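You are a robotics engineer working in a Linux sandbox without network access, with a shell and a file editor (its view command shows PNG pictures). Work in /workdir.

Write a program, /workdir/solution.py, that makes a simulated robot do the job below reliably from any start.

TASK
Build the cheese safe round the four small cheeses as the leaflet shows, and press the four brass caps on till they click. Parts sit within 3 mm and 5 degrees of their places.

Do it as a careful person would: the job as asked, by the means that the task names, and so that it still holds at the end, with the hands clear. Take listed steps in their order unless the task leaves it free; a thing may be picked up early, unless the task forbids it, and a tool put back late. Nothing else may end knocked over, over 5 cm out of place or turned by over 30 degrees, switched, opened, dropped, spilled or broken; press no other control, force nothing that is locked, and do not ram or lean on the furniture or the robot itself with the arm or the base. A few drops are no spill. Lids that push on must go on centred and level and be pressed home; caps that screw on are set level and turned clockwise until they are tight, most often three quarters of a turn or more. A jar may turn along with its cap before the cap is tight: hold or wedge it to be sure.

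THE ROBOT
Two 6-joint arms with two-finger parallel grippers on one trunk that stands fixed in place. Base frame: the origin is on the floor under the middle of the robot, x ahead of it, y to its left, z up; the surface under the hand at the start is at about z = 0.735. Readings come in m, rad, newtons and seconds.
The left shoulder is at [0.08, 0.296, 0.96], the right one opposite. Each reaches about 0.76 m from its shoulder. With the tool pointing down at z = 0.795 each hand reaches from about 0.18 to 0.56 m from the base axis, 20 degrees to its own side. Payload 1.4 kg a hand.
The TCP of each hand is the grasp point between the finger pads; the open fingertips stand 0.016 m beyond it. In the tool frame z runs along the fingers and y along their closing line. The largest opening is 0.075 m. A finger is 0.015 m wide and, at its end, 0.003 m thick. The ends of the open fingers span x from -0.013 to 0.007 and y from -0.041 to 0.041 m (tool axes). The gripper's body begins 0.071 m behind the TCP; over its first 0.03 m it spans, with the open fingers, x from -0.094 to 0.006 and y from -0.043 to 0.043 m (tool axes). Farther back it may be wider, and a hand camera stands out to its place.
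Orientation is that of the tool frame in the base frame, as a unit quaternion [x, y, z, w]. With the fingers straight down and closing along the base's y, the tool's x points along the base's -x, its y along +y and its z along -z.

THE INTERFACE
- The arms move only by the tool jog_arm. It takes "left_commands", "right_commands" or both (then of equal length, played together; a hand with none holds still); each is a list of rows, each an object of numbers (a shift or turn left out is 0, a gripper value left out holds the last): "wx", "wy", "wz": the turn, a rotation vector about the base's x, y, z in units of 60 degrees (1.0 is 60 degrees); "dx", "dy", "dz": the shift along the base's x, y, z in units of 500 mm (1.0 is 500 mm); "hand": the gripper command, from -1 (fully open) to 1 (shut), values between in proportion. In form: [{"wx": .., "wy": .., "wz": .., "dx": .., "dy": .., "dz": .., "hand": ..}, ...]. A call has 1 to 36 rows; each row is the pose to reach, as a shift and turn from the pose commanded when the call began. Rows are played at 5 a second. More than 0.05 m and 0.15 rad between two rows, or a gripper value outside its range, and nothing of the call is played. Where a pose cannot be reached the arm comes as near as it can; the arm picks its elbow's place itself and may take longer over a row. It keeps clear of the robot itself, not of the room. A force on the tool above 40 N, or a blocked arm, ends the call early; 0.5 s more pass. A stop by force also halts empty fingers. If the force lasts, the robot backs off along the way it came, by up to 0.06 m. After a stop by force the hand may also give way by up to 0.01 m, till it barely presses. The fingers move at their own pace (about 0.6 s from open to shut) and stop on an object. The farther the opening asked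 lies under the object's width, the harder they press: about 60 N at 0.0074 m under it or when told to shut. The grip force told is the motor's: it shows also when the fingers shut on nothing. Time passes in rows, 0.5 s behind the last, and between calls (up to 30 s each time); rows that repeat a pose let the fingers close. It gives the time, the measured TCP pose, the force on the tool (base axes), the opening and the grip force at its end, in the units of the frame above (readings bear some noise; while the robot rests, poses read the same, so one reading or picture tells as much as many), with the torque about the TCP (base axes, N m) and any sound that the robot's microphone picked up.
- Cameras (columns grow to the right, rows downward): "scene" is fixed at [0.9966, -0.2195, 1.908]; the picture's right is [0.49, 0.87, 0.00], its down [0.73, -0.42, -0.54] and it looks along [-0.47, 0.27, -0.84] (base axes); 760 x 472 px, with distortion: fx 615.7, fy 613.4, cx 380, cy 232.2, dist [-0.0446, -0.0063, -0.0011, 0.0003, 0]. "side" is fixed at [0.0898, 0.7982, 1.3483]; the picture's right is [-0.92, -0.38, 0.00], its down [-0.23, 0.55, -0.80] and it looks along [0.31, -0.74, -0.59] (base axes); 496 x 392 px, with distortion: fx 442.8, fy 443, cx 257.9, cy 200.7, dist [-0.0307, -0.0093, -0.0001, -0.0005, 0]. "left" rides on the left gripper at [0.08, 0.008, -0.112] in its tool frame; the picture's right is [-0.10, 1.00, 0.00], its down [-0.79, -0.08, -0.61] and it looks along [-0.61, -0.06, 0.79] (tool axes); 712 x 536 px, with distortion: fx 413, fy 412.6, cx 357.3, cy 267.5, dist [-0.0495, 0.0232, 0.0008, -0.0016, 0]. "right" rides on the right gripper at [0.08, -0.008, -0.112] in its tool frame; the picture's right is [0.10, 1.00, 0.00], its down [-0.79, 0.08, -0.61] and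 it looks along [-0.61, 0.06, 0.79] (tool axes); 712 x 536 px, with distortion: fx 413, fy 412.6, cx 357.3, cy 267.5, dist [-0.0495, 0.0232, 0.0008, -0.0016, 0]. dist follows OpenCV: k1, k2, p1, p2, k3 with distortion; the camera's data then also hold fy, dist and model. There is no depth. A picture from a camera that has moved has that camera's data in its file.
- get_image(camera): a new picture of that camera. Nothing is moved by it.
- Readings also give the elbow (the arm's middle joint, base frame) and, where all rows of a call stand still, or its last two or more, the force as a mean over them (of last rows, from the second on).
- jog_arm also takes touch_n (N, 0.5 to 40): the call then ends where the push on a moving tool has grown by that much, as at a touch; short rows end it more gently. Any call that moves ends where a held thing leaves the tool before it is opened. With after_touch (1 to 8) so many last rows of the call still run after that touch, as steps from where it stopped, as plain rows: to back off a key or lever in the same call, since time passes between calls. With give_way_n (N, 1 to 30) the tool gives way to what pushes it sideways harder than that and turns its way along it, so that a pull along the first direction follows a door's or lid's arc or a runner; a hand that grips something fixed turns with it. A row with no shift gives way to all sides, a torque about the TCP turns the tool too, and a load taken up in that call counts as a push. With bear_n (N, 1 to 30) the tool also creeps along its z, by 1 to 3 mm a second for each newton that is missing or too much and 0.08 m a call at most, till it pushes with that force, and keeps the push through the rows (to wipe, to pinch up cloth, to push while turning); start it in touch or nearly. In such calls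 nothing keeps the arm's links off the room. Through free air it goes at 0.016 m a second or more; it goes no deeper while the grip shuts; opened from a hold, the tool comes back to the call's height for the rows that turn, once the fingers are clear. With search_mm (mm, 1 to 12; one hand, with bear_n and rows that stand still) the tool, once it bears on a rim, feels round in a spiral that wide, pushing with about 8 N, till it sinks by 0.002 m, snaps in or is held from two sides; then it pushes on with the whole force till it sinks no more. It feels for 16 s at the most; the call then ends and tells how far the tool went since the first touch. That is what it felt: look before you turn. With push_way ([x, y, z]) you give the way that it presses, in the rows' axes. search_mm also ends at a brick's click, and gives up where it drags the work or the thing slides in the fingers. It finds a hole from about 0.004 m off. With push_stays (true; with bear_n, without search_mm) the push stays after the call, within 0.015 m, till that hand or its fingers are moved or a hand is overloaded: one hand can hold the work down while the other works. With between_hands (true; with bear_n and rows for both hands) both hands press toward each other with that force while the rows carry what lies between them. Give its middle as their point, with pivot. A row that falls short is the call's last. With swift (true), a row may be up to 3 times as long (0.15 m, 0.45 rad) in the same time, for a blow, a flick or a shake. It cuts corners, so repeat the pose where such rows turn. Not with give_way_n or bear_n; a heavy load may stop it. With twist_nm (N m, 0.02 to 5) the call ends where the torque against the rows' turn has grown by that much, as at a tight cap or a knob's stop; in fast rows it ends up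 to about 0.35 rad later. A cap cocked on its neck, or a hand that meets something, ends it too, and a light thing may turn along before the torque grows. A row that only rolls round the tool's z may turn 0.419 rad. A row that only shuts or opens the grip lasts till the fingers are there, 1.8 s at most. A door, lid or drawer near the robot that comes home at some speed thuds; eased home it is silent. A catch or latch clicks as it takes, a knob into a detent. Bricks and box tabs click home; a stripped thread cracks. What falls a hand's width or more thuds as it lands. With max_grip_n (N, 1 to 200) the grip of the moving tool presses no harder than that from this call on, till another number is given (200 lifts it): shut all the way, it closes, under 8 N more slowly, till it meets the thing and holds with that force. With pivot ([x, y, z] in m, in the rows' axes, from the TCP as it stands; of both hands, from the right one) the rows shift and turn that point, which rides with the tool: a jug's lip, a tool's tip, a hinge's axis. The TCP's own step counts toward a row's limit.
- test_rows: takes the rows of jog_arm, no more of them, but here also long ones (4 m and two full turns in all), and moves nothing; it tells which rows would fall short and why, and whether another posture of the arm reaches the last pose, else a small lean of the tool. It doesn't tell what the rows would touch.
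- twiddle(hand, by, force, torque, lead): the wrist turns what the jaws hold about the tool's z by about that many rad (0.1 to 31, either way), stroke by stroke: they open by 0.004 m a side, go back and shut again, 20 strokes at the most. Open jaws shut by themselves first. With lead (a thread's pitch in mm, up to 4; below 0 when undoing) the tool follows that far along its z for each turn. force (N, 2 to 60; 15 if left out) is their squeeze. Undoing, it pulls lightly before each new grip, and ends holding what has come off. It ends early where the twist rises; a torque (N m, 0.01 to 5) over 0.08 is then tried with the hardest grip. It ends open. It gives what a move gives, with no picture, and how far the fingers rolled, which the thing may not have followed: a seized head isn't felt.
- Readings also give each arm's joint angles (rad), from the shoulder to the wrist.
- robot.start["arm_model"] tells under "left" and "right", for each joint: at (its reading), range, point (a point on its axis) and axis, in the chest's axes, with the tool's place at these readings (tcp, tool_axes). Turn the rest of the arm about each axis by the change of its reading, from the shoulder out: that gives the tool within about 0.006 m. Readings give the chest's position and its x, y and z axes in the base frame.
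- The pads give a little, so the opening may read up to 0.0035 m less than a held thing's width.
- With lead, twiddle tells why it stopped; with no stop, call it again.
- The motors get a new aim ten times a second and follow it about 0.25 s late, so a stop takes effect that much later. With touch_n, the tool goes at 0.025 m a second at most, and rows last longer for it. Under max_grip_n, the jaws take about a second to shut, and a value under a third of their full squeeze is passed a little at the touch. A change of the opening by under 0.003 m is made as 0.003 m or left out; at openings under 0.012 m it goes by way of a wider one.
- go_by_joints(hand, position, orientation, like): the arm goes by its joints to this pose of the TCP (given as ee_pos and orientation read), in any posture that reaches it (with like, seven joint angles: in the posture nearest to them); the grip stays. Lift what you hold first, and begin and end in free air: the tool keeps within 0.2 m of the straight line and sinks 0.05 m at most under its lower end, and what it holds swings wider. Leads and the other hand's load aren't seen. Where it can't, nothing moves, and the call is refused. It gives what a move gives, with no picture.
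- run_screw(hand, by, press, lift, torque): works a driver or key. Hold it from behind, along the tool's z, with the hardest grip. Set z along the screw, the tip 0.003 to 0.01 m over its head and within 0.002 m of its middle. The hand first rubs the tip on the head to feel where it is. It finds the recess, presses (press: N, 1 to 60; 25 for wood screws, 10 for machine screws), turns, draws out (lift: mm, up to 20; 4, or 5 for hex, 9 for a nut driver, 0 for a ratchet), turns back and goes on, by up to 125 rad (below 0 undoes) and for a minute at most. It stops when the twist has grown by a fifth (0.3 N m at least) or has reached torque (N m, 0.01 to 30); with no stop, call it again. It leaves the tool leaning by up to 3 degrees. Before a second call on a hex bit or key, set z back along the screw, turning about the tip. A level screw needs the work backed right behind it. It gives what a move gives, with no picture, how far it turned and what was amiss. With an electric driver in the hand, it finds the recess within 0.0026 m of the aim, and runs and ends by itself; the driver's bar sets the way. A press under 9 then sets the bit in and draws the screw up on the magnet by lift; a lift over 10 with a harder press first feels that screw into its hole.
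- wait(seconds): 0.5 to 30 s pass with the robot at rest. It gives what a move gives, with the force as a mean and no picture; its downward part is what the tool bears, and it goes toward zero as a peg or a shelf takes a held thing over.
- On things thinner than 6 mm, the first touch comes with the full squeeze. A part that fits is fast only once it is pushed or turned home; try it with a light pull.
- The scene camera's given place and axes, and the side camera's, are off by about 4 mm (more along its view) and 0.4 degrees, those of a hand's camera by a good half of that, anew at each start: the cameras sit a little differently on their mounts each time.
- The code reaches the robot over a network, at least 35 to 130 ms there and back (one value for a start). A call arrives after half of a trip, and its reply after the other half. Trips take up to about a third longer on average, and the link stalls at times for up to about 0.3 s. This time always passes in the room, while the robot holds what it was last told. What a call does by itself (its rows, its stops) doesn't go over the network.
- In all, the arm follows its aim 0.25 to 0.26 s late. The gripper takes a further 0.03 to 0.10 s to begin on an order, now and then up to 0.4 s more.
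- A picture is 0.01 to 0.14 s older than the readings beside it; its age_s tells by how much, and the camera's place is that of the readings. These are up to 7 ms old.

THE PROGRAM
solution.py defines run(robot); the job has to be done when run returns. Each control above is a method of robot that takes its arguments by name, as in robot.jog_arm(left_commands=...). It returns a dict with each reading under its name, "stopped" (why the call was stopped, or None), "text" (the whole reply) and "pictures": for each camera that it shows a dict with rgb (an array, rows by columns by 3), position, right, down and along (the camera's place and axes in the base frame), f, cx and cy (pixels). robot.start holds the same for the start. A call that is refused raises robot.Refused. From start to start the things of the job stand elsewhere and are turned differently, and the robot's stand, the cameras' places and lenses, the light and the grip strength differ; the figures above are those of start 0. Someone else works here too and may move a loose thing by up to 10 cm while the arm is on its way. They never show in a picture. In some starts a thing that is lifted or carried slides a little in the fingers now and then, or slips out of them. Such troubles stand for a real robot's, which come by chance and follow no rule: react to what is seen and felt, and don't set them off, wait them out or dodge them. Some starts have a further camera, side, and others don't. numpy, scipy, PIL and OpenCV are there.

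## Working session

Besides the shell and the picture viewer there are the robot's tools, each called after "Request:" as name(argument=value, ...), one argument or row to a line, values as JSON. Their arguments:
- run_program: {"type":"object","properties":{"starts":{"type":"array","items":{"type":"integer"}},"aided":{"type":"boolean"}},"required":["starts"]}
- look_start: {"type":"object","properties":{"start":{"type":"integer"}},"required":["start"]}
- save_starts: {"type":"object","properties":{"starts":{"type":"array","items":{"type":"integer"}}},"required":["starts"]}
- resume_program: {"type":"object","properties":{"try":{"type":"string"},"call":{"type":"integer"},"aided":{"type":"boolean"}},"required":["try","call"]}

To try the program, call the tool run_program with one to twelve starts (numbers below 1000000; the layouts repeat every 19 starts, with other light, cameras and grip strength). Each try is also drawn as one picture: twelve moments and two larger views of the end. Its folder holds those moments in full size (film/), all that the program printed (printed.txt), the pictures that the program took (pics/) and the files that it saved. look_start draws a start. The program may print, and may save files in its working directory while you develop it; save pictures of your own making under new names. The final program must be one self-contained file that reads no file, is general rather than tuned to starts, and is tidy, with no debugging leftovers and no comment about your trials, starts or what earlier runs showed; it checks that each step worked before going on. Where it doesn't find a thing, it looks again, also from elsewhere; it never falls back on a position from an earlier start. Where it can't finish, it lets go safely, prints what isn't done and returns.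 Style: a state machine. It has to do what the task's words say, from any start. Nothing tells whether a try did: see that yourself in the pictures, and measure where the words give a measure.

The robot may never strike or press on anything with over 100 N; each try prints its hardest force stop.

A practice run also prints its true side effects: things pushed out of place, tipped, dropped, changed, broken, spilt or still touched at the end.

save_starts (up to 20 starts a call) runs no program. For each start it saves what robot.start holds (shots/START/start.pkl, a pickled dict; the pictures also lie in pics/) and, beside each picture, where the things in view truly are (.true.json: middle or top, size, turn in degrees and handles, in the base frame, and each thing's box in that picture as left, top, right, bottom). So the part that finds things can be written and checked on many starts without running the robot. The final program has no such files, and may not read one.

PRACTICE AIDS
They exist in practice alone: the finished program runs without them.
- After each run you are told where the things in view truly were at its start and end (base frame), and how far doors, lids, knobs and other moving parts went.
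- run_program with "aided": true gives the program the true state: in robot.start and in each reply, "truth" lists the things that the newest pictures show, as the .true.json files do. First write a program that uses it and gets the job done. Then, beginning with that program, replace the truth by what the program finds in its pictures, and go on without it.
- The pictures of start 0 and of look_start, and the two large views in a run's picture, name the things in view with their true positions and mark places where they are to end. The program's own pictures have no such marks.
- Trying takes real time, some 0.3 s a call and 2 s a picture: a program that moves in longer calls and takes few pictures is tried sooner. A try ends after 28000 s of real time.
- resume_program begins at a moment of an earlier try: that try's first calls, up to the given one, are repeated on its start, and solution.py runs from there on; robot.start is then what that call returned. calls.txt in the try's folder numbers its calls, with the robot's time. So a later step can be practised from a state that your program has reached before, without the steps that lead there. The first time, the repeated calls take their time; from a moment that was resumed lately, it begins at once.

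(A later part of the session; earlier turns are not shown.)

```bash
cd /workdir && cat src/30_camera.py src/40_fit.py src/45_seek.py
```

```text
# ---------------------------------------------------------------- pictures

class Picture:
    """One picture with its lens, and the cue maps in which the parts' edges are sought."""

    def __init__(self, camera, data):
        self.camera = camera
        self.rgb = np.asarray(data["rgb"], np.float32)
        self.focal = np.array([data["f"], data.get("fy", data["f"])])
        self.centre = np.array([data["cx"], data["cy"]]) - 0.5
        self.dist = np.asarray(data.get("dist", np.zeros(5)), float)
        self.size = np.array(self.rgb.shape[1::-1])
        u, _, v = np.linalg.svd(np.array([data["right"], data["down"], data["along"]]).T)
        self.given = pose(u @ v, data["position"])
        self.maps = {}

    def project(self, P):
        xy = P[..., :2] / np.maximum(P[..., 2:], 1e-3)
        x, y = xy[..., 0], xy[..., 1]
        k1, k2, p1, p2 = self.dist[:4]
        r = np.minimum(x * x + y * y, 1.6)
        gain = 1 + r * (k1 + k2 * r)
        bent = np.stack([x * gain + 2 * p1 * x * y + p2 * (r + 2 * x * x),
                         y * gain + 2 * p2 * x * y + p1 * (r + 2 * y * y)], -1)
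        return bent * self.focal + self.centre

    def rays(self, uv):
        K = np.array([[self.focal[0], 0, self.centre[0]], [0, self.focal[1], self.centre[1]], [0, 0, 1]])
        xy = cv2.undistortPoints(np.asarray(uv, float).reshape(-1, 1, 2), K, self.dist).reshape(-1, 2)
        return np.c_[xy, np.ones(len(xy))]

    def shows(self, P, border=4):
        uv = self.project(P)
        return (P[..., 2] > 0.02) & np.all((uv > border) & (uv < self.size - 1 - border), -1)

    def cues(self, blur):
        """Maps in which a part stands out by about one from what is round it."""
        if blur not in self.maps:
            if blur == 0:
                r, g, b = cv2.split(np.log(cv2.GaussianBlur(self.rgb, (0, 0), 0.7) + 12))
                light, green, brass = (r + g + b) / 3, (g - r) / 0.3, (0.3 * r + 0.7 * g - b) / 0.35
                self.maps[0] = np.stack([b / 0.45, green, light / 0.25, brass, -light / 0.5, light / 0.2, green, brass])
            else:
                self.maps[blur] = np.stack([cv2.GaussianBlur(m, (0, 0), blur) for m in self.cues(0)])
        return self.maps[blur]

    def tints(self):
        """Maps, from 0 to 1, of how well each pixel has the kit's colours."""
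        def above(x, width):
            return np.clip(0.5 + x / width, 0, 1)

        def blurred(image, width):
            return cv2.GaussianBlur(image, (0, 0), width)

        r, g, b = cv2.split(np.log(blurred(self.rgb, 0.7) + 12))
        red, yellow, light = r - g, g - b, (r + g + b) / 3
        grain = blurred(np.abs(light - blurred(light, 2)), 2.5)
        return np.stack([above(0.17 - red, 0.1) * above(red + 0.1, 0.08) * above(0.33 - yellow, 0.14) * above(light - 4.85, 0.5),
                         above(-0.1 - red, 0.1) * above(yellow + 0.03, 0.1),
                         above(yellow - 0.72, 0.3) * above(0.58 - red, 0.2),
                         above(4.4 - light, 0.5) * above(red - 0.15, 0.2),
                         above(grain - 0.06, 0.08) * blurred(above(yellow - 0.25, 0.2) * above(0.35 - red, 0.1), 2)])


def pick(image, uv):
    uv = uv.astype(np.float32)
    return cv2.remap(image, uv[..., 0], uv[..., 1], cv2.INTER_LINEAR, borderMode=cv2.BORDER_REPLICATE)


def contrast(maps, cue, inside, outside):
    """How well the cue maps step down from the inside points to the outside ones; edges run along axis 1."""
    step = np.zeros(inside.shape[:2], np.float32)
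    for c in np.unique(cue):
        own = cue == c
        d = pick(maps[c], inside[:, own]) - pick(maps[c], outside[:, own])
        if c == SHINY:
            d = np.maximum(d, 0.6 * (pick(maps[LIGHT], inside[:, own]) - pick(maps[LIGHT], outside[:, own])))
        step[:, own] = np.abs(d) * 0.7 if c == ANY else d
    return np.clip(step, -0.4, 1)


# ---------------------------------------------------------------- fitting a shape to a picture

class Outline:
    """Edge samples of a shape at a pose T in the camera's axes, as they fall in the picture."""

    def __init__(self, picture, edges, T):
        self.edges, self.cue = edges, edges[:, CUE].astype(int)
        P = apply(T, edges[:, AT])
        self.uv = picture.project(P)
        along = unit(picture.project(P + 1e-4 * edges[:, ALONG] @ T[:3, :3].T) - self.uv)
        normal = np.c_[-along[:, 1], along[:, 0]]
        inward = picture.project(P + 1e-4 * edges[:, INWARD] @ T[:3, :3].T) - self.uv
        self.normal = normal * np.where((normal * inward).sum(1) < 0, -1, 1)[:, None]
        n = self.normal * picture.focal / P[:, 2:]
        pull = np.c_[n, -(n * P[:, :2]).sum(1) / P[:, 2]] @ T[:3, :3]
        self.slope = np.c_[pull, np.cross(edges[:, AT], pull)]      # pixels along the normal per change of pose

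    def weigh(self, root):
        """For a doubt of root times its transpose: how each sample moves with it, and how much each should count.
        The few samples that alone fix some direction count for more."""
        slope = self.slope @ root
        say = (slope @ np.linalg.inv(slope.T @ slope + np.eye(6) * len(slope) * 0.05) * slope).sum(1) + 1e-9
        return slope, 0.4 / len(say) + 0.6 * say / say.sum()


def search_pose(picture, edges, T, root, rng):
    """Coarse to fine random search for the pose, among those that the doubt allows, whose edges show best."""
    edges = edges[::max(1, len(edges) // 130)]
    outline = Outline(picture, edges, T)
    slope, weight = outline.weigh(root)
    gram = slope.T @ (slope * weight[:, None])
    reach = np.sqrt(np.trace(gram))
    if reach < 1.2:
        return T
    levels = [w for w in (12, 8, 5, 3, 2, 1.5) if w <= max(1.5, 0.6 * reach)]
    z = np.vstack([np.zeros((1, 6)), rng.normal(size=(int(np.clip(120 * reach, 300, 1800)), 6)) * 1.25])
    for width in levels + [1.5]:
        d = z @ root.T
        R = T[:3, :3] @ Rotation.from_rotvec(d[:, 3:]).as_matrix()
        P = edges[:, AT] @ R.transpose(0, 2, 1) + apply(T, d[:, :3])[:, None]
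        uv = picture.project(P.astype(np.float32))
        step = contrast(picture.cues(width / 2 if width > 2 else 0), outline.cue,
                        uv + outline.normal * width, uv - outline.normal * width)
        step[np.any((uv < 1) | (uv > picture.size - 2), -1)] = 0.15
        order = np.argsort(0.006 * (z ** 2).sum(1) - step @ weight)
        best = z[order[:24]]
        jitter = np.linalg.cholesky(np.linalg.inv(gram * (3.0 / width) ** 2 + np.eye(6) * 3))
        z = np.vstack([best, np.repeat(best, 18, 0) + rng.normal(size=(24 * 18, 6)) @ jitter.T])
    return T @ step_pose(root @ best[0])


def find_edges(picture, outline, reach):
    """For each sample: the distance to the likeliest edge along its normal, and how clear that edge is."""
    s = np.arange(-np.ceil(reach) - 2, np.ceil(reach) + 2.1, 0.5)
    path = outline.uv + s[:, None, None] * outline.normal
    beside = np.c_[-outline.normal[:, 1], outline.normal[:, 0]]
    colour = sum(pick(picture.rgb, path + beside * k) for k in (-1.0, 0.0, 1.0)) / 3
    change = np.linalg.norm(colour[3:] + colour[2:-1] - colour[1:-2] - colour[:-3], axis=2) / 2
    middle, s = (path[1:-2] + path[2:-1]) / 2, (s[1:-2] + s[2:-1]) / 2
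    clear = contrast(picture.cues(0), outline.cue, middle + 1.5 * outline.normal, middle - 1.5 * outline.normal)
    clear = np.maximum(clear, np.minimum(change / 25, 0.7 * (outline.cue == ANY) + 0.45 * (outline.cue >= GLOSSY)))
    peak = np.zeros(change.shape, bool)
    peak[1:-1] = (change[1:-1] >= change[2:]) & (change[1:-1] > change[:-2]) & (change[1:-1] > 3)
    merit = peak * clear * np.sqrt(np.minimum(change, 30)) * np.exp(-(s[:, None] / reach) ** 2)
    k, i = np.clip(merit.argmax(0), 1, len(s) - 2), np.arange(len(outline.uv))
    a, b, c = change[k - 1, i], change[k, i], change[k + 1, i]
    offset = s[k] + 0.5 * np.clip(0.5 * (a - c) / np.minimum(a - 2 * b + c, -1e-6), -1, 1)
    return offset, np.where(merit[k, i] > 0, np.clip((clear[k, i] - 0.1) / 0.5, 0, 1), 0)


class Fit:
    """What a picture tells of a pose: information and evidence about its change from the expected one."""

    def __init__(self, picture, visible, expected, cov, rng, rough=0.25 * MM):
        self.T, self.share, self.count, self.surprise = expected, 0.0, 0, 0.0
        edges = visible(expected)
        if len(edges) < 8:
            return
        root = np.linalg.cholesky(cov + np.eye(6) * 1e-14)
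        T = search_pose(picture, edges, expected, root, rng)
        prior, glare = np.linalg.inv(cov + np.eye(6) * 1e-14), 0.0
        blur = np.hypot(1, rough * picture.focal[0] / np.percentile(apply(T, edges[:, AT])[:, 2], 25))
        for turn, reach in enumerate(np.array([2, 1, 0.5, 0]) + 1.5 * blur):
            if turn < 2:
                edges = visible(T)
                if len(edges) < 8:
                    return
            outline = Outline(picture, edges, T)
            offset, clear = find_edges(picture, outline, reach)
            now = pose_step(inv(expected) @ T)
            wanted = offset + outline.slope @ now
            for _ in range(4):
                weight = clear / (1 + ((wanted - outline.slope @ now - glare) / (0.4 * reach)) ** 2) ** 2
                weight /= (0.35 * blur) ** 2 * (3 + weight.sum() / 25)       # neighbouring samples share their errors
                common = weight / (weight.sum() + (0.3 * blur) ** -2)        # all edges may show a little too far out or in
                pull = (outline.slope - common @ outline.slope) * weight[:, None]
                self.information, self.evidence = pull.T @ outline.slope, pull.T @ wanted
                now = np.linalg.solve(prior + self.information, self.evidence)
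                glare = common @ (wanted - outline.slope @ now)
            T = expected @ step_pose(now)
        self.T, self.edges = T, edges
        self.miss, self.glare = wanted - outline.slope @ now - glare, glare
        self.found = (clear > 0.3) & (np.abs(self.miss) < blur)
        self.count, self.share = len(edges), self.found @ outline.weigh(root)[1]
        self.surprise, self.misfit = now @ prior @ now, np.where(self.found, np.abs(self.miss) / blur, 1).mean()



# ---------------------------------------------------------------- seeking a thing anywhere on the table

PALE, MINT, GOLD, WALNUT, STRIPED = range(5)
TABLE_TOP = np.array([(0.205, -0.56), (0.88, 0.56)])


def spots(xs, ys, zs):
    return np.array(list(itertools.product(*map(np.atleast_1d, (xs, ys, zs)))), float)


def fence(half_x, half_y, z):
    """Spots round a rectangle."""
    share = np.array([-0.7, 0, 0.7])
    return np.vstack([spots((-half_x, half_x), share * half_y, z), spots(share * half_x, (-half_y, half_y), z)])


def hoop(radius, z):
    return circle(radius, z, ANY, count=8)[:, AT] / MM


def hollowness(picture, T):
    """For a cap at T in the camera's axes: 1 if its hole faces the camera and is dark, -1 if it should be and isn't."""
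    hole, rim = (np.percentile(pick(picture.rgb, picture.project(apply(T, hoop(r, 0) * MM))[None])[..., 0], 25) for r in (2, 6.8))
    facing = np.clip(unit(T[:3, 3]) @ T[:3, 2] / 0.3 - 0.7, 0, 1)
    return facing * np.clip((0.75 - hole / (rim + 1)) / 0.2, -1, 1)


def clutter(picture, eye, spot):
    """Nought if the table round a spot is plain; more if its colours change, as in a pattern on the floor."""
    rings = np.array([circle(r, 0, ANY, count=24)[:, AT] for r in (18, 23, 28, 34)]) + (*spot[:2], TABLE)
    colours = np.stack([pick(picture.cues(0)[cue], picture.project(apply(inv(eye), rings))) for cue in (GREEN, BRASS)])
    return 8 * max(0.0, np.percentile(np.linalg.norm(colours - np.roll(colours, 1, -1), axis=0), 40) - 0.08)


class Clue:
    """One way for a thing to lie on the table, and the colours that it shows then.
    Marks are (spots in mm, tint, weight): with a negative weight the tint should end before those spots."""

    def __init__(self, shape, step, yaws, marks, rest=np.eye(4), loose=(0.7, 0.2), least=0.3, worth=0.0):
        self.shape, self.step, self.rest, self.loose = shape, step * MM, rest, loose
        self.least, self.worth = least, worth       # the score that a seed needs, and the merit that a find needs
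        self.yaws = np.array(yaws) * DEG
        self.marks = [(P * MM, tint, weight) for P, tint, weight in marks]

    def doubt(self, T, sideways, yaw):
        """The covariance of a pose that lies this way, give or take mm and degrees on the table."""
        A = adjoint(inv(T) @ pose(None, apply(T, self.shape.middle)))
        return A @ spread(np.array([sideways, sideways, self.loose[0]]), np.array([self.loose[1], self.loose[1], yaw])) @ A.T

    def seeds(self, picture, eye, unexplained, area):
        """The likeliest poses, each with its score."""
        xs, ys = (np.arange(a, b, self.step) for a, b in area.T)
        grid = spots(xs, ys, TABLE)
        seen = apply(inv(eye), grid).astype(np.float32)
        shown = picture.shows(seen, -30)
        if not shown.any():
            return []
        grid, seen = grid[shown], seen[shown]
        scores = np.zeros((len(self.yaws), len(grid)))
        for P, tint, weight in self.marks:
            image = np.where(unexplained, picture.tints[tint], np.float32(0.3))
            image[[0, -1]] = image[:, [0, -1]] = 0.3
            for score, yaw in zip(scores, self.yaws):
                uv = picture.project((P @ rz(yaw).T @ eye[:3, :3]).astype(np.float32)[:, None] + seen)
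                score += weight * np.hstack([pick(image, part) for part in np.array_split(uv, 1 + len(grid) // 30000, 1)]).mean(0)
        best, found = scores.max(0), []
        while len(found) < 24 and best.max() > self.least:
            k = best.argmax()
            found.append((best[k], pose(rz(self.yaws[scores[:, k].argmax()]), grid[k]) @ self.rest))
            best[np.linalg.norm(grid - grid[k], axis=1) < max(3.5 * self.step, 0.015)] = 0
        return found


def all_clues():
    card = np.vstack([spots(149 * t, (-180, -60, 60, 180), 5 + 257 * t) for t in (0.1, 0.5, 0.9)])
    beside_card = np.vstack([spots(149 * t, (-240, 240), 5 + 257 * t) for t in (0.1, 0.5, 0.9)])
    pins, rails, square = (-78, -26, 26, 78), (-75, -25, 25, 75), range(0, 90, 10)
    return {
        "leaflet": [Clue(SHAPES["leaflet"], 14, range(-36, 37, 6), [
            (card, PALE, 0.6), (spots((15, 170), (-190, 0, 190), 3), PALE, 0.4), (beside_card, PALE, -0.3),
            (fence(118, 235, 0) + (95, 0, 0), PALE, -0.5)], least=0.25, worth=1.0)],
        "base": [Clue(SHAPES["base"], 9, square, [(fence(76, 76, 28), PALE, 0.6), (spots((-40, 0, 40), (-40, 0, 40), 21), PALE, 0.4),
                                                  (fence(112, 112, 14), PALE, -0.8)])],
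        "roof": [Clue(SHAPES["roof"], 9, square, [(fence(74, 74, PLATE), MINT, 0.6), (fence(38, 38, 23), MINT, 0.4),
                                                  (fence(102, 102, 5), MINT, -0.8)])],
        "holder": [Clue(row_shape("holder"), 6, range(-30, 31, 6), [
            (spots(rails, (-52, -20, 20, 52), 109), MINT, 0.6), (spots(rails, (-53, 53), (50, 85)), MINT, 0.4),
            (spots(rails, (-75, 75), 112), MINT, -0.35), (spots((-97, 97), (-40, 0, 40), 112), MINT, -0.35)], least=0.2)],
        "stand": [Clue(row_shape("stand"), 6, range(48, 133, 7), [
            (spots(pins, 0, (136, 142, 148)), GOLD, 0.5), (spots(pins, 0, (50, 80, 110)), GOLD, 0.2), (fence(99, 21, 14), WALNUT, 0.5),
            (spots((-104, -52, 0, 52, 104), 0, 146), GOLD, -0.3), (fence(122, 44, 4), WALNUT, -0.4)], least=0.15)],
        "rack": [Clue(SHAPES["rack"], 7, square, [(spots((-42, -20, 20, 42), (-42, -20, 20, 42), 9), STRIPED, 1),
                                                  (fence(72, 72, 5), STRIPED, -1)], least=0.2)],
        "cheese": [Clue(SHAPES["cheese"], 5, [0], [(hoop(11, 24), PALE, 1), (hoop(36, 17), PALE, -0.8)], shift(0, 0, 0.005), (4, 10), 0.45)],
        "cap": [Clue(SHAPES["bare cap"], 3, [0], [(hoop(5.5, 9), GOLD, 1), (hoop(22, 9), GOLD, -1)], rest, (1, 2), 0.45, 0.75)
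                for rest in (pose(ry(np.pi / 2), (-0.011, 0, 0.009)), np.eye(4))]}


CLUES = all_clues()
```

```bash
cd /workdir && cat src/75_plan.py
```

```text
# ---------------------------------------------------------------- the places in the safe

def about_z(count):
    return pose(rz(np.arange(count) * 2 * np.pi / count))


class Place:
    """Where one part belongs: a pose on a thing that is there before it."""

    fall = 0.016            # a fall this deep counts as much as a tight grip

    def __init__(self, kind, carrier, at, turn=0.0):
        self.kind, self.carrier, self.thing, self.done, self.presses = kind, carrier, None, False, 0
        self.local = pose(rz(turn), np.array(at) * MM)
        self.turns = about_z({"panel": 2, "cheese": 24, "cap": 24}.get(kind, 4))
        self.entry = {"rack": RECESS, "cheese": 3, "post": SHOULDER, "panel": POST_TOP - SHOULDER, "roof": 23, "cap": 11}[kind] * MM
        self.proud = 0.006 * (kind == "cap")        # how high it may stand until it is pressed on
        self.shorts = np.array({"panel": (0, 8, 16, 24, 32, 48), "cap": (0, 5)}.get(kind, (0,))) * MM
        self.near = 0.034 if kind == "panel" else 0.014                 # how high above its entry it is clear of the safe
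        self.slack = {"panel": 0.056, "cap": 0.010}.get(kind, 0.004)    # from how high it goes down by itself

    @property
    def open(self):
        """Whether there is still work to do here. A cap that won't click after some presses is left as it is."""
        return not self.done and self.presses < 5

    def suits(self, offset):
        """Whether a part that is off the seat by this much sits in it."""
        tilt, sideways = np.linalg.norm(offset[3:5]), np.linalg.norm(offset[:2])
        return sideways < 2.8 * MM and offset[2] < self.proud + 2.2 * MM and tilt < {"cheese": 4.5, "cap": 12}.get(self.kind, 2.2) * DEG

    def fill(self, thing, seat):
        self.thing, thing.home, self.done, base = thing, True, self.kind != "cap", self.carrier.thing
        if self.kind in ("post", "panel"):
            thing.reset(inv(base.T) @ seat, spread(0.3, 0.3), base)
            base.carry(base.members + [thing])

    def empty(self):
        self.carrier.thing.carry([t for t in self.carrier.thing.members if t is not self.thing])
        self.thing.home, self.thing, self.done = False, None, False

    def seats(self):
        """The poses in which the part is right. It first meets the safe by entry above them, and may be let go by shorts above."""
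        T = self.carrier.thing.T if self.carrier.thing else self.carrier.seats()[0]
        return T @ self.local @ self.turns


class Slot(Place):
    """Where a post or a panel stood at first, and can be put back."""

    def __init__(self, row, local):
        super().__init__(ROWS[row.kind][0], SimpleNamespace(thing=row), local[:3, 3] / MM, heading(local[:3, 0]))
        self.entry, self.shorts, self.near, self.slack = row.shape.high[2] - local[2, 3], np.zeros(1), 0.014, 0.005

    def fill(self, thing, seat):
        thing.reset(inv(self.carrier.thing.T) @ seat, spread(0.7, 0.6), self.carrier.thing)


def free_slots(cell, thing):
    slots = [Slot(row, local) for row in cell.known(*ROWS) for local in ROWS[row.kind][1] if ROWS[row.kind][0] == thing.kind]
    others = [t for t in cell.known(thing.kind) if t is not thing]
    return [slot for slot in slots if all(apart(slot.seats()[0], t.T)[0] > 0.03 for t in others)]


class Station:
    """Free spots on the table, where a part is put down to be taken anew."""

    entry, shorts, fall = 0.0, np.array([1, 4, 7]) * MM, 0.003

    def __init__(self, poses):
        self.poses = poses

    def seats(self):
        return self.poses


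def yard(base, *things):
    """Spots on the bare table: under and between things that lie on it, and from them to the base."""
    feet = np.vstack([base.middle] + [apply(t.T, (t.shape.high - 0.015) * np.c_[CORNERS, np.zeros(4)]) for t in things])
    sides, grid = ConvexHull(feet[:, :2]).equations, spots(np.arange(0.24, 0.7, 0.02), np.arange(-0.5, 0.5, 0.02), TABLE)
    return grid[(grid[:, :2] @ sides[:, :2].T + sides[:, 2]).max(1) < 0]


def places(base):
    """All places, step by step as the leaflet has them."""
    ground = SimpleNamespace(thing=base)
    rack = Place("rack", ground, (0, 0, BASE_TOP - RECESS))
    cheeses = [Place("cheese", rack, (*RING * c, DECK)) for c in CORNERS]
    posts = [Place("post", ground, (*SOCKET * c, BASE_TOP - SHOULDER)) for c in CORNERS]
    panels = [Place("panel", ground, (*SOCKET * (CORNERS[k - 1] + CORNERS[k]) / 2, BASE_TOP), (k + 1) * np.pi / 2)
              for k in range(4)]
    eaves = BASE_TOP - SHOULDER + POST_TOP
    roof = Place("roof", ground, (0, 0, eaves))
    caps = [Place("cap", ground, (*SOCKET * c, eaves + PLATE + 1)) for c in CORNERS]
    return [[rack], cheeses, posts, panels, [roof], caps]


# ---------------------------------------------------------------- choosing a hand and a grip
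# A grip is the tool's pose in the axes of a part. Its hold is that pose once the jaws have squared the part.

LYING_CAP = pose(ry(np.pi / 2), (0, 0, 0.009))
HOVER, STROKE = 0.028, 0.045


class Handling:
    """How one kind of part is gripped; lengths come in mm."""

    def __init__(self, width, force, spare, lift, choices):
        self.width, self.force = width * MM, force
        self.wide, self.ajar = (width + 2 * spare) * MM, (width + 9) * MM       # the opening before and after the hold
        self.lift = lift * MM                                                   # straight up from where it stood
        self.grips, self.holds, self.costs = map(np.array, zip(*choices))


def upright_grips(turns, spots, tilts):
    for turn, (x, z, cost), tilt in itertools.product(about_z(turns), spots, tilts):
        grip = turn @ tool_pose((x * MM, 0, z * MM), 0, tilt * DEG)
        yield grip, grip, cost + (tilt / 45) ** 2


def lying_cap_grips(yaws, banks):
    """Across the cap or end to end, with the fingertips just off the table. The jaws may be askew to it, and banked."""
    tips = hand_balls(34)[hand_balls(34)[:, 2] > 0]
    for yaw, bank, tilt in itertools.product(yaws, banks, range(-40, 66, 5)):
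        square = 90 * round(yaw / 90)
        T = pose(rx(bank * DEG) @ ry(-tilt * DEG) @ DOWN, (0, 0, 0.009)) @ shift(0, 0, -0.009)
        low = placed(T, tips)
        T = moved(T, UP * max(0, 0.002 - (low[:, 2] - low[:, 3]).min()))
        held = T @ shift(0, apply(inv(T), (0, 0, 0.009))[1], 0)
        frames = [inv(LYING_CAP) @ pose(rz(a * DEG), (0.012 if square % 180 else 0.009, 0, 0)) for a in (yaw, square)]
        if square % 180 == 0 or bank == 0 and abs(yaw - square) <= 10:
            yield frames[0] @ T, frames[1] @ held, (tilt / 60) ** 2 + (bank / 18) ** 2 + abs(yaw - square) / 20 + square % 180 / 90


def raking_grips():
    """For a thing at the origin: the fingers lie over it, and their tips reach down beyond it."""
    tips = hand_balls(12)[hand_balls(12)[:, 2] > 0.012]
    for tilt, roll, short in itertools.product(range(20, 73, 4), range(-90, 91, 30), (0, 0.01, 0.02)):
        T = tool_pose((0, 0, 0), 0, tilt * DEG) @ pose(rz(roll * DEG))
        ends = placed(T, tips)
        low = ends[ends[:, 2] < ends[:, 2].min() + 0.005]
        for grip in about_z(24) @ moved(T, (0.02 - short - low[:, 0].mean(), -low[:, 1].mean(), 0.008 + short / 5 - low[:, 2].min())):
            yield grip, grip, (tilt / 40) ** 2 + abs(roll) / 120 + short / 0.004


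HANDLING = {
    "rack": Handling(14, 60, 10, 35, upright_grips(24, [(0, 38, 0), (0, 43, 0.4)], range(-20, 66, 7))),
    "cheese": Handling(40.5, 2, 8, 35, [*upright_grips(24, [(0, 24, 0)], range(-30, 55, 7)),
                                        *upright_grips(36, [(-6, 25, 1)], range(38, 55, 4))]),
    "post": Handling(22, 60, 9, 40, [*upright_grips(4, [(0, 105, 0), (0, 90, 0)], range(-20, 81, 10)),
                                     *upright_grips(4, [(0, 72, 0.1), (0, 55, 0.4)], range(30, 81, 10))]),
    "panel": Handling(12, 60, 10, 35, upright_grips(2, [(x, 107, abs(x) / 30) for x in range(-40, 41, 20)], range(-30, 81, 10))),
    "roof": Handling(26, 60, 10, 35, upright_grips(24, [(0, 41, 0)], range(-20, 51, 10))),
    "cap": Handling(18, 60, 8, 35, upright_grips(24, [(0, 21, 0)], range(-20, 51, 10))),
    "lying cap": Handling(18, 60, 8, 35, lying_cap_grips((0, 180), (-12, 0, 12))),
    "awkward cap": Handling(18, 7, 9, 35, lying_cap_grips([a + b for a in range(0, 360, 90) for b in range(-20, 21, 10)], (-12, 0, 12))),
    "far cap": Handling(12, 60, 0, 35, raking_grips()),
}


def handling(kind, T, roughly=False):
    """How to grip a part that lies at T; roughly, if it only has to get to another spot on the table."""
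    if kind == "cap" and lean(T) > 1:
        return HANDLING["awkward cap" if roughly else "lying cap"]
    return HANDLING[kind]


def awkwardness(arm, T, opening, ignore=(), need=1.5 * MM):
    """For tool poses: nought if easy, more near the joints' limits and near things, infinite if impossible."""
    q, spare = arm.joints_for(T, 2)
    cost, ok = np.full(len(T), np.inf), spare > 0.05 * (need > 0)
    if ok.any():
        gap = arm.room(q[ok], opening, False, (arm.other, *ignore), 0.025)
        tight = (np.clip(0.01 - gap, 0, 1) / 0.007) ** 2 + (0.025 - gap) * 15
        cost[ok] = np.where(gap > need, tight, np.inf) + (np.clip(0.35 - spare[ok], 0, 1) / 0.2) ** 2 + 0.1 * q[ok, 4] ** 2
    return cost


def along(arm, T, heights, opening, ignore, cost, need=1.5 * MM):
    """The mean awkwardness at these heights above tool poses, added to a cost."""
    flat, cost = T.reshape(-1, 4, 4), (np.zeros(T.shape[:-2]) + cost).ravel()
    for height in heights:
        ok = np.isfinite(cost)
        if ok.any():
            cost[ok] += awkwardness(arm, moved(flat[ok], UP * height), opening, ignore, need) / len(heights)
    return cost.reshape(T.shape[:-2])


def cost_to_take(arm, thing, how, T, ks=slice(None)):
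    """For a part at each of the poses T, the cost of taking it with each grip."""
    return along(arm, T[..., None, :, :] @ how.grips[ks], (0, how.lift + 0.015, how.lift * 0.7), how.wide, [thing], how.costs[ks])


def cost_to_put(arm, thing, how, place, holds, bias=0.0):
    """For each hold: the cost of the easiest seat, which one that is, and how far above it the hand lets go.
    Before the thing is in the hand, there has to be some room to spare."""
    seats, (hover, need) = place.seats(), (0.006, -MM) if arm.held else (HOVER, 1.5 * MM)
    T, tilt = seats[:, None] @ holds, lean(seats[0] @ holds @ pose(DOWN))
    above = along(arm, T, (place.entry + hover, max(place.entry, place.shorts[-1])), how.ajar, [thing], bias + 0.3 * tilt ** 2, need)
    cost = np.vstack([along(arm, T, [short], how.ajar, [thing], above, need) + short / place.fall for short in place.shorts])
    best = cost.argmin(0)
    return cost.min(0), best % len(seats), place.shorts[best // len(seats)]


def easiest(cost, count):
    return np.argsort(cost)[:min(count, np.isfinite(cost).sum())]


class Move:
    """The easiest way to take one of some things to a place; with some whim, another good one."""

    def __init__(self, cell, things, place, bias=0.0, whim=0.0):
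        self.cost, self.place, self.origin = np.inf, place, None
        for thing, arm in itertools.product(things, cell.arms.values()):
            how = handling(thing.kind, thing.T, isinstance(place, Station))
            take = cost_to_take(arm, thing, how, thing.T) + cell.rng.uniform(0, whim, len(how.grips))
            ks = easiest(take, 100)
            if len(ks):
                put, turns, shorts = cost_to_put(arm, thing, how, place, how.holds[ks], bias)
                k = np.argmin(take[ks] + put)
                if take[ks[k]] + put[k] < self.cost:
                    self.cost, self.thing, self.arm, self.how = take[ks[k]] + put[k], thing, arm, how
                    self.grip, self.hold, self.turn, self.short = how.grips[ks[k]], how.holds[ks[k]], turns[k], shorts[k]

    def revise(self, places):
        """Picks a seat for the thing as it now lies in the fingers, rather the one that it had. Tells whether there is any."""
        options = []
        for place in (place for place in places if len(place.seats())):
            other = (np.arange(len(place.seats())) != self.turn) | (place is not self.place)
            put = cost_to_put(self.arm, self.thing, self.how, place, inv(self.thing.local)[None], 1.5 * other[:, None])
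            options.append((*(each[0] for each in put), place))
        cost, *choice = min(options, key=lambda option: option[0], default=[np.inf])
        if np.isfinite(cost):
            self.turn, self.short, self.place = choice
        return bool(np.isfinite(cost))


class Stroke:
    """The easiest way to rake a cap that no grip can take towards an arm's shoulder."""

    def __init__(self, cell, thing, whim):
        self.cost, self.place, self.thing, self.how = np.inf, None, thing, HANDLING["far cap"]
        T = moved(self.how.grips, (*thing.middle[:2], TABLE))
        ways = -T[:, :3, 2] * (1, 1, 0) / np.linalg.norm(T[:, :2, 2], axis=1)[:, None]
        for arm in cell.arms.values():
            cost = self.how.costs + 8 * (1 - ways @ unit((arm.root - thing.middle) * (1, 1, 0))) + cell.rng.uniform(0, whim, len(T))
            cost = along(arm, T, (0, 0.025, 0.05), self.how.wide, [thing], cost)
            cost = along(arm, moved(T, STROKE * ways), (0, 0.04), self.how.wide, [thing], cost)
            k = cost.argmin()
            if cost[k] < self.cost:
                self.cost, self.arm, self.grip, self.way = cost[k], arm, inv(thing.T) @ T[k], STROKE * ways[k]


def can_take(cell, thing):
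    how = handling(thing.kind, thing.T, True)
    return min(cost_to_take(arm, thing, how, thing.T).min() for arm in cell.arms.values()) < 6


def free_poses(cell, thing, yard, rest=np.eye(4)):
    """Poses on some free spots of the yard, for a thing that rests in a certain way."""
    middle = apply(rest, thing.shape.middle) * (1, 1, 0)
    room = clearance(np.c_[yard + UP * 0.005, 0 * yard[:, 0]][:, None], cell.obstacles([thing]), 0.2)
    free = yard[room > np.abs(rest[:2, :3] @ (thing.shape.high - thing.shape.low)).max() / 2 + 0.017]
    free = free[cell.rng.permutation(len(free))[:40]]
    return (pose(None, free)[:, None] @ about_z(18) @ moved(rest, -middle)).reshape(-1, 4, 4)


def detour(cell, thing, steps, yard):
    """The move to a free spot in the yard from which a thing gets best to a free place in the last of these steps."""
    rest = LYING_CAP if thing.kind == "cap" and lean(thing.T) > 1 else np.eye(4)
    poses = free_poses(cell, thing, yard, rest)
    how, onward = handling(thing.kind, rest), np.full(len(poses), np.inf)
    for arm in cell.arms.values():
        with cell.when_filled(steps[:-1]):
            put = np.min([cost_to_put(arm, thing, how, goal, how.holds)[0] for goal in steps[-1] if not goal.thing], 0)
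        ks = easiest(put + how.costs, 14)
        with cell.when_filled(steps):
            if len(ks):
                onward = np.minimum(onward, (cost_to_take(arm, thing, how, poses, ks) + put[ks]).min(1))
    best = easiest(onward, 60)
    return Move(cell, [thing] if len(best) else [], Station(poses[best]), onward[best, None])
```

```bash
cd /workdir && cat src/60_arm.py
```

```text
# ---------------------------------------------------------------- moving an arm

class Trouble(Exception):
    """A step did not go as it should."""


class NoWay(Trouble):
    """A move could not be planned; nothing has moved."""


DOWN = np.diag([-1.0, 1.0, -1.0])
STIFFNESS = np.array([80.0, 80, 80, 10, 10, 10])        # N m per rad
LOADS = {"roof": 2.8, "rack": 0.9, "panel": 0.8, "cheese": 0.55, "post": 0.55, "cap": 0.3}      # N
SHAKE = np.array([0.6, 1.2, -1.2, 1, 1, 1]) * DEG
DRAG = np.array([0.1, 0.15]) * DEG      # how far shoulder and elbow trail as they lift, for each N m that they bear


def tool_pose(p, head=0.0, tilt=0.0):
    """The tool at p, its back towards the heading head, and its fingers tilted that way from straight down."""
    return pose(rz(head) @ ry(-tilt) @ DOWN, p)


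def shares(A, B, way, turn):
    """Equal steps from one pose to another, none longer than a way and a turn."""
    count = int(max(np.array(apart(A, B)) / (way, turn))) + 1
    return np.arange(1, count + 1) / count


class Arm(Chain):
    def __init__(self, cell, side):
        self.cell, self.side, self.held = cell, side, None
        self.claims = []            # postures that the other arm has to leave free
        self.signs = np.array([1, 1, 1, 1, 1, 1]) if side == "right" else np.array([-1, 1, 1, 1, -1, -1])
        super().__init__(cell.belief, side, self.joint_reading(cell.robot.start))
        self.read(cell.robot.start)
        self.lose_aim()
        self.trim = np.array([0, -0.08, -0.14, 0.11, 0, 0]) * DEG

    def joint_reading(self, reply):
        return (np.array(reply[self.side + "_joint angles"])[[0, 1, 3, 4, 5, 6]] - [0, 0, 0, 0, np.pi / 2, 0]) * self.signs

    def read(self, reply, asked=None):
        """Takes in a reply; joint angles and tool pose are noisy each in its way, so both are used."""
        q = self.joint_reading(reply)
        F = self.unfold(self.drawn, q)
        told = pose(Rotation.from_quat(reply[self.side + "_orientation"]).as_matrix(), reply[self.side + "_ee_pos"])
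        J = np.array([adjoint(inv(F[-1]) @ F[j])[:, 3 + JOINT_AXES[j]] for j in range(6)]).T
        noise = spread(0.15, 0.045) / (0.04 * DEG) ** 2
        self.advance(q + J.T @ np.linalg.solve(J @ J.T + noise, pose_step(inv(F[-1]) @ told)), asked)
        self.opening, self.squeeze = reply[self.side + "_opening"], reply[self.side + "_grasp_force"]
        self.force = np.array(reply.get(self.side + "_mean force") or reply[self.side + "_wrist_force"])

    def lose_aim(self):
        """The aim is where the tool should be, and the pose sent differs from it by what the load takes.
        At the start and after a stop, both are only guessed."""
        self.aim = self.sent = self.reported(self.q)
        self.aim_known = False

    def bearing(self, T):
        """The command under which the soft joints hold the tool at T, with its load."""
        if not self.held:
            return T
        q = self.joints_for_reported(T)
        middle = apply(self.frames(q)[-1] @ self.held.local, self.held.shape.middle)
        return self.reported(self.pushing(q, middle, LOADS[self.held.kind] * UP))

    def play(self, aims, opening=None, **options):
        """Sends reported tool poses as rows and lets the arm come to rest."""
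        poses = [self.bearing(T) for T in aims]
        poses = [between(A, B, share) for A, B in zip([self.sent] + poses, poses) for share in shares(A, B, 0.049, 0.148)] + poses[-1:] * 2
        for first in range(0, len(poses), 36):
            part = poses[first:first + 36]
            steps = [np.r_[(T - self.sent)[:3, 3] / 0.5, rotvec(T[:3, :3] @ self.sent[:3, :3].T) / (60 * DEG)] for T in part]
            rows = [dict(zip(("dx", "dy", "dz", "wx", "wy", "wz"), map(float, s))) for s in steps]
            for row in rows if opening is not None else ():
                row["hand"] = float(np.clip(1 - 2 * opening / WIDEST, -1, 1))
            reply = self.cell.call("jog_arm", **{self.side + "_commands": rows}, **options)
            stopped = reply["stopped"] or next((f"{key}: {reply[key]}" for key in reply if "out of reach" in key), None)
            self.aim, self.sent = aims[-1], part[-1]
            self.read(reply, None if stopped else self.joints_for_reported(np.array(part)))
            if stopped:
                self.lose_aim()
                raise Trouble(stopped)

    def set_aim(self):
        """In free air: makes the commanded pose a known one again, if the robot lets it."""
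        T = self.reported(self.q)
        with contextlib.suppress(Trouble):
            self.read(self.cell.call("go_by_joints", hand=self.side, position=T[:3, 3].tolist(),
                                     orientation=Rotation.from_matrix(T[:3, :3]).as_quat().tolist()))
            self.aim, self.sent, self.aim_known = T, T, True

    def grip(self, opening, force=200):
        self.play([self.aim], opening, max_grip_n=force)

    # -- room to move

    def balls(self, F, opening, held=True):
        """Hand, arm and load as balls, for link frames F."""
        parts = [placed(F[-1], hand_balls(round(opening / MM))), self.limb_balls(F)]
        if held and self.held:
            parts.append(placed(F[-1] @ self.held.local, self.held.shape.balls))
        return np.concatenate(parts, -2)

    @staticmethod
    def limb_balls(F):
        return np.concatenate([placed(F[k], balls) for k, balls in LIMB_BALLS], -2)

    @staticmethod
    def fist(F, opening):
        """A few large balls round the hand and its camera."""
        tip = opening / MM / 2
        return placed(F[-1], np.array([(-4, tip, 0, 18), (-4, -tip, 0, 18), (-25, 0, -40, 45), (-44, 30, -70, 52), (-44, -30, -70, 52),
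                                       (-44, 0, -130, 42), (30, 0, -118, 25), (85, 0, -119, 32)]) * MM)

    def bulk(self, F, opening):
        """A few large balls round the arm, to keep the two arms apart."""
        parts = [self.fist(F, opening), self.limb_balls(F)]
        if self.held:
            parts.append(placed(F[-1] @ self.held.local, self.held.shape.balls[::9] + (0, 0, 0, 0.01)))
        return np.concatenate(parts, -2)

    def room(self, q, opening=None, held=True, ignore=(), far=0.04):
        """The least gap to everything else, for each row of joint readings."""
        F, opening, other = self.frames(q), self.opening if opening is None else opening, self.other
        balls = self.balls(F, opening, held)
        gap = clearance(balls, self.cell.obstacles(ignore), far)
        gap = np.minimum(gap, (balls[..., 2] - balls[..., 3] - self.cell.floor(balls)).min(1))
        if other not in ignore:
            mine, others = self.bulk(F, opening), other.bulk(other.frames(np.array([other.q, *other.claims])), other.opening).reshape(-1, 4)
            apart_by = np.linalg.norm(mine[:, :, None, :3] - others[:, :3], axis=-1) - mine[..., 3:] - others[:, 3]
            gap = np.minimum(gap, apart_by.min((1, 2)) - 0.008)
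        return np.minimum(gap, self.room_to_self(self.fist(F, opening)))

    def room_to_self(self, balls):
        """Keeps the hand off the trunk, the shelf that the arms stand on, and its own shoulder."""
        P = balls[..., :3]
        shelf = np.linalg.norm(np.maximum(P[..., ::2] - (0.163, 0.86), 0), axis=-1)
        shoulder = np.linalg.norm(P - self.root, axis=-1) - 0.09
        return (np.minimum(np.minimum(shelf, shoulder), P[..., 0] - 0.115) - balls[..., 3]).min(1)

    # -- paths

    def stride(self, a, b):
        """About how far the hand goes between two postures."""
        return (np.abs(a - b) * [0.5, 0.5, 0.4, 0.25, 0.2, 0.12]).sum(-1)

    def ways_out(self, q, margin):
        """From a tight spot: ways up, back along the fingers or aside, each as far as needed to gain room."""
        T, gap, steps = self.frames(q)[-1], self.room(q[None])[0], np.arange(1, 15)[:, None] * 0.012
        directions = [UP, unit(UP - T[:3, 2]), -T[:3, 2]] + [unit((np.cos(a), np.sin(a), 0.4)) for a in np.arange(8) * np.pi / 4]
        lines = list(self.joints_for(moved(T, steps * np.array(directions)[:, None]), 2)[0]) if gap < margin else []
        ways = [(gap, [q])]
        for line in lines and [lines[0], self.nodded(q, np.zeros(3), -steps), *lines[1:]]:
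            gaps = self.room(line)
            good = np.cumprod((self.spare(line) > min(0.02, self.spare(q) - 0.01)) & (gaps > gap - 0.003)) > 0
            if good.any():
                last = np.argmax(np.minimum(gaps[good], margin + 0.004))
                ways.append((gaps[last], [q, *line[:last + 1]]))
            if len(ways) > 3 and max(gap for gap, _ in ways) > 0.012:
                break
        enough = min(max(gap for gap, _ in ways) - 0.004, 0.01)
        return [way for gap, way in ways if gap > enough]

    def path_to(self, goal, margin):
        """A path, as legs of postures, that keeps the margin or nearly as much as its ends have; or None."""
        if self.room(goal[None])[0] < -0.003:
            return None
        exits = [self.ways_out(q, margin) for q in (self.q, goal)]
        mouths = np.array([way[-1] for ways in exits for way in ways])
        spots, gaps = self.frames(mouths)[-1][:, :3, 3], self.room(mouths)

        def free(q):
            away = np.linalg.norm(self.frames(q)[-1][:, None, :3, 3] - spots, axis=-1)
            need = gaps - 0.002 + 0.25 * np.maximum(away - 0.01, 0) + np.clip(0.5 * (away - 0.02), 0, np.maximum(-gaps, 0))
            return self.room(q) > np.minimum(need.min(1), margin)

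        def joined(a, b):
            line = np.linspace(a, b, int(self.stride(a, b) / 0.015) + 3)[1:-1]
            return free(line[len(line) // 8::max(1, len(line) // 4)]).all() and free(line).all()

        def legs(out, corners, back):
            return [leg for leg in (out[1:], *([q] for q in corners), [back[-1]], back[-2::-1]) if leg]

        for out, back in itertools.product(*exits):
            if joined(out[-1], back[-1]):
                return legs(out, [], back)
        trees = [[(way, [way[-1]]) for way in ways] for ways in exits]
        for width in (0.15, 0.25, 0.35, 0.5, 0.5, 0.7):
            share = self.cell.rng.uniform(-0.1, 1.1, (150, 1))
            via = self.q + share * (goal - self.q) + self.cell.rng.normal(size=(150, 6)) * width * [0.6, 1, 1, 1, 0.6, 0.6]
            via = np.clip(via, LOWEST + (0.1, 0.1, 0.42, 0.1, 0.25, 0.1), HIGHEST - (0.1, 0.1, 0.1, 0.1, 0.25, 0.1))
            via = via[free(via)]
            for q in via[np.argsort(self.stride(via, self.q) + self.stride(via, goal))][:20]:
                links = []
                for tree, ways in zip(trees, exits):
                    near = tree[:len(ways)] + sorted(tree[len(ways):], key=lambda node: self.stride(node[1][-1], q))[:2]
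                    links.append(next((node for node in near if joined(node[1][-1], q)), None))
                    if links[-1]:
                        tree.append((links[-1][0], links[-1][1] + [q]))
                if all(links):
                    (out, ahead), (back, behind) = links
                    return legs(out, ahead[1:] + [q] + behind[:0:-1], back)
        return None

    def rest(self, insist=True):
        """Gets out of the other arm's way and out of the cameras' sight. If that one bars the way, it goes first."""
        s = 1 if self.side == "left" else -1
        goal = self.joints_for(tool_pose((0.29, 0.46 * s, 1.06), 0.6 * s, 0.2))[0]
        try:
            if self.stride(self.q, goal) > 0.03:
                self.travel(goal, False)
        except NoWay:
            if not insist or self.other.claims:
                raise
            self.other.rest(False)
            self.travel(goal, False)

    def travel(self, goal, first=True):
        """Goes round everything to a posture, aiming high for the joints' drag. If it comes first, the other arm makes way."""
        if not self.aim_known and self.room(self.q[None])[0] > 0.012:
            self.set_aim()
        way, first = np.linspace(self.q, goal, 12), first and not self.other.held
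        if first and (self.room(way) < np.minimum(self.room(way, ignore=[self.other]), 0.035)).any():
            self.other.rest()
        legs = self.path_to(goal, 0.022)
        if not legs and first:
            self.other.rest()
        legs = legs or self.path_to(goal, 0.014)
        if not legs:
            raise NoWay("no free path")
        start, aims = self.joints_for_reported(self.aim), []
        for leg in legs:
            for corner in leg:
                T = self.reported(np.linspace(start, corner, 12))
                steps = np.array([apart(A, B) for A, B in zip(T, T[1:])]).max(0) * 11
                rows = int(1.35 * max(steps[0] / 0.044, steps[1] / 0.135, np.abs(corner - start).max() / 0.17)) + 1 + (len(leg) == 1)
                t = np.linspace(0, 1, rows + 1)[1:, None]
                aims += list(start + (corner - start) * (0.3 * t + 0.7 * t * t * (3 - 2 * t)))
                start = corner
            aims += aims[-1:]
        aims = np.array(aims)
        aims[:-1, 1:3] -= DRAG * self.strain(aims[:-1])[:, :2]
        self.play(list(self.reported(aims)))

    # -- fine moves

    def steer(self, *corners, step=0.015):
        """Commands one posture after the other, in rows of at most this step."""
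        start, aims = self.joints_for_reported(self.aim), []
        for corner in corners:
            way, turn = apart(self.reported(start), self.reported(corner))
            rows = int(max(way / step, turn / (6 * step))) + 1
            aims += list(self.reported(np.linspace(start, corner, rows + 1)[1:]))
            start = corner
        self.play(aims)

    def line(self, T, step=0.015):
        """Takes the tool straight to a true pose."""
        start = self.frames(self.joints_for_reported(self.aim))[-1]
        way, turn = apart(start, T)
        rows = int(max(way / step, turn / (5 * step))) + 1
        q, spare = self.joints_for(np.array([between(start, T, (k + 1) / rows) for k in range(rows)]))
        if spare.min() < min(-0.08, spare[0] - 0.01) or spare[-1] < -0.12:
            raise NoWay("out of reach")
        self.steer(*q, step=0.022)

    def withdraw(self, way):
        """Takes the hand straight up. If the arm is too short for that, an empty hand backs along its fingers, or the shoulder lifts."""
        T, step = self.T, 0.008 if self.held else 0.015
        for direction in (UP,) if self.held else (UP, unit(UP - T[:3, 2]), -T[:3, 2]):
            with contextlib.suppress(NoWay):
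                return self.line(moved(T, way * direction), step)
        return self.steer(self.nodded(self.q, np.zeros(3), -way), step=step)

    def levers(self, q, point):
        """How a point that rides with the tool (given in the room) moves with each joint."""
        F = self.frames(q)
        return np.array([np.cross(F[j][:3, JOINT_AXES[j]], point - F[j][:3, 3]) for j in range(6)]).T

    def pushing(self, q, point, force):
        """The command under which the soft joints, held at q, push with this force at a point."""
        return q + self.levers(q, point).T @ force / STIFFNESS

    def above(self, T, height):
        """The posture for a tool pose raised by some height. Where the arm is too short for that, the shoulder does the rest."""
        heights = np.linspace(height, 0, 8)
        q, spare = self.joints_for(moved(T, heights[:, None] * UP))
        if spare.max() <= 0:
            raise NoWay("out of reach")
        k = np.argmax(spare > min(0.1, 0.7 * spare.max()))
        return self.nodded(q[k], np.zeros(3), heights[k] - height)

    def settle(self, T, point, within, tries=4, shake=1.0):
        """Brings the tool to T, judged sideways at a point in its axes. A fading shake frees the joints of friction."""
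        goal = self.joints_for(T)[0]
        for _ in range(tries):
            self.steer(*[goal + self.trim + a * shake * SHAKE for a in (0.6, -0.5, 0.4, -0.3, 0.2, 0)], step=0.03)
            self.trim = np.clip(self.trim + 0.3 * (goal - self.q), -0.4 * DEG, 0.4 * DEG)
            miss = apply(self.T, point) - apply(T, point)
            if np.linalg.norm(miss[:2]) < within:
                break
        return miss

    def jiggle(self, q, shake):
        """Commands a posture and shakes about it, so that the joints and a load in touch don't stick."""
        self.steer(q, *[q + a * shake * SHAKE for a in (1, -1, 1, -1, 0)], step=0.0055)

    def nodded(self, q, point, drop):
        """The posture in which the shoulder alone has taken a point of the tool's axes lower by drop.
        The other joints stay stuck in their friction, so this move keeps to its line."""
        lever = self.levers(q, apply(self.frames(q)[-1], point))[2, 1]
        return q + np.eye(6)[1] * -drop / lever
```

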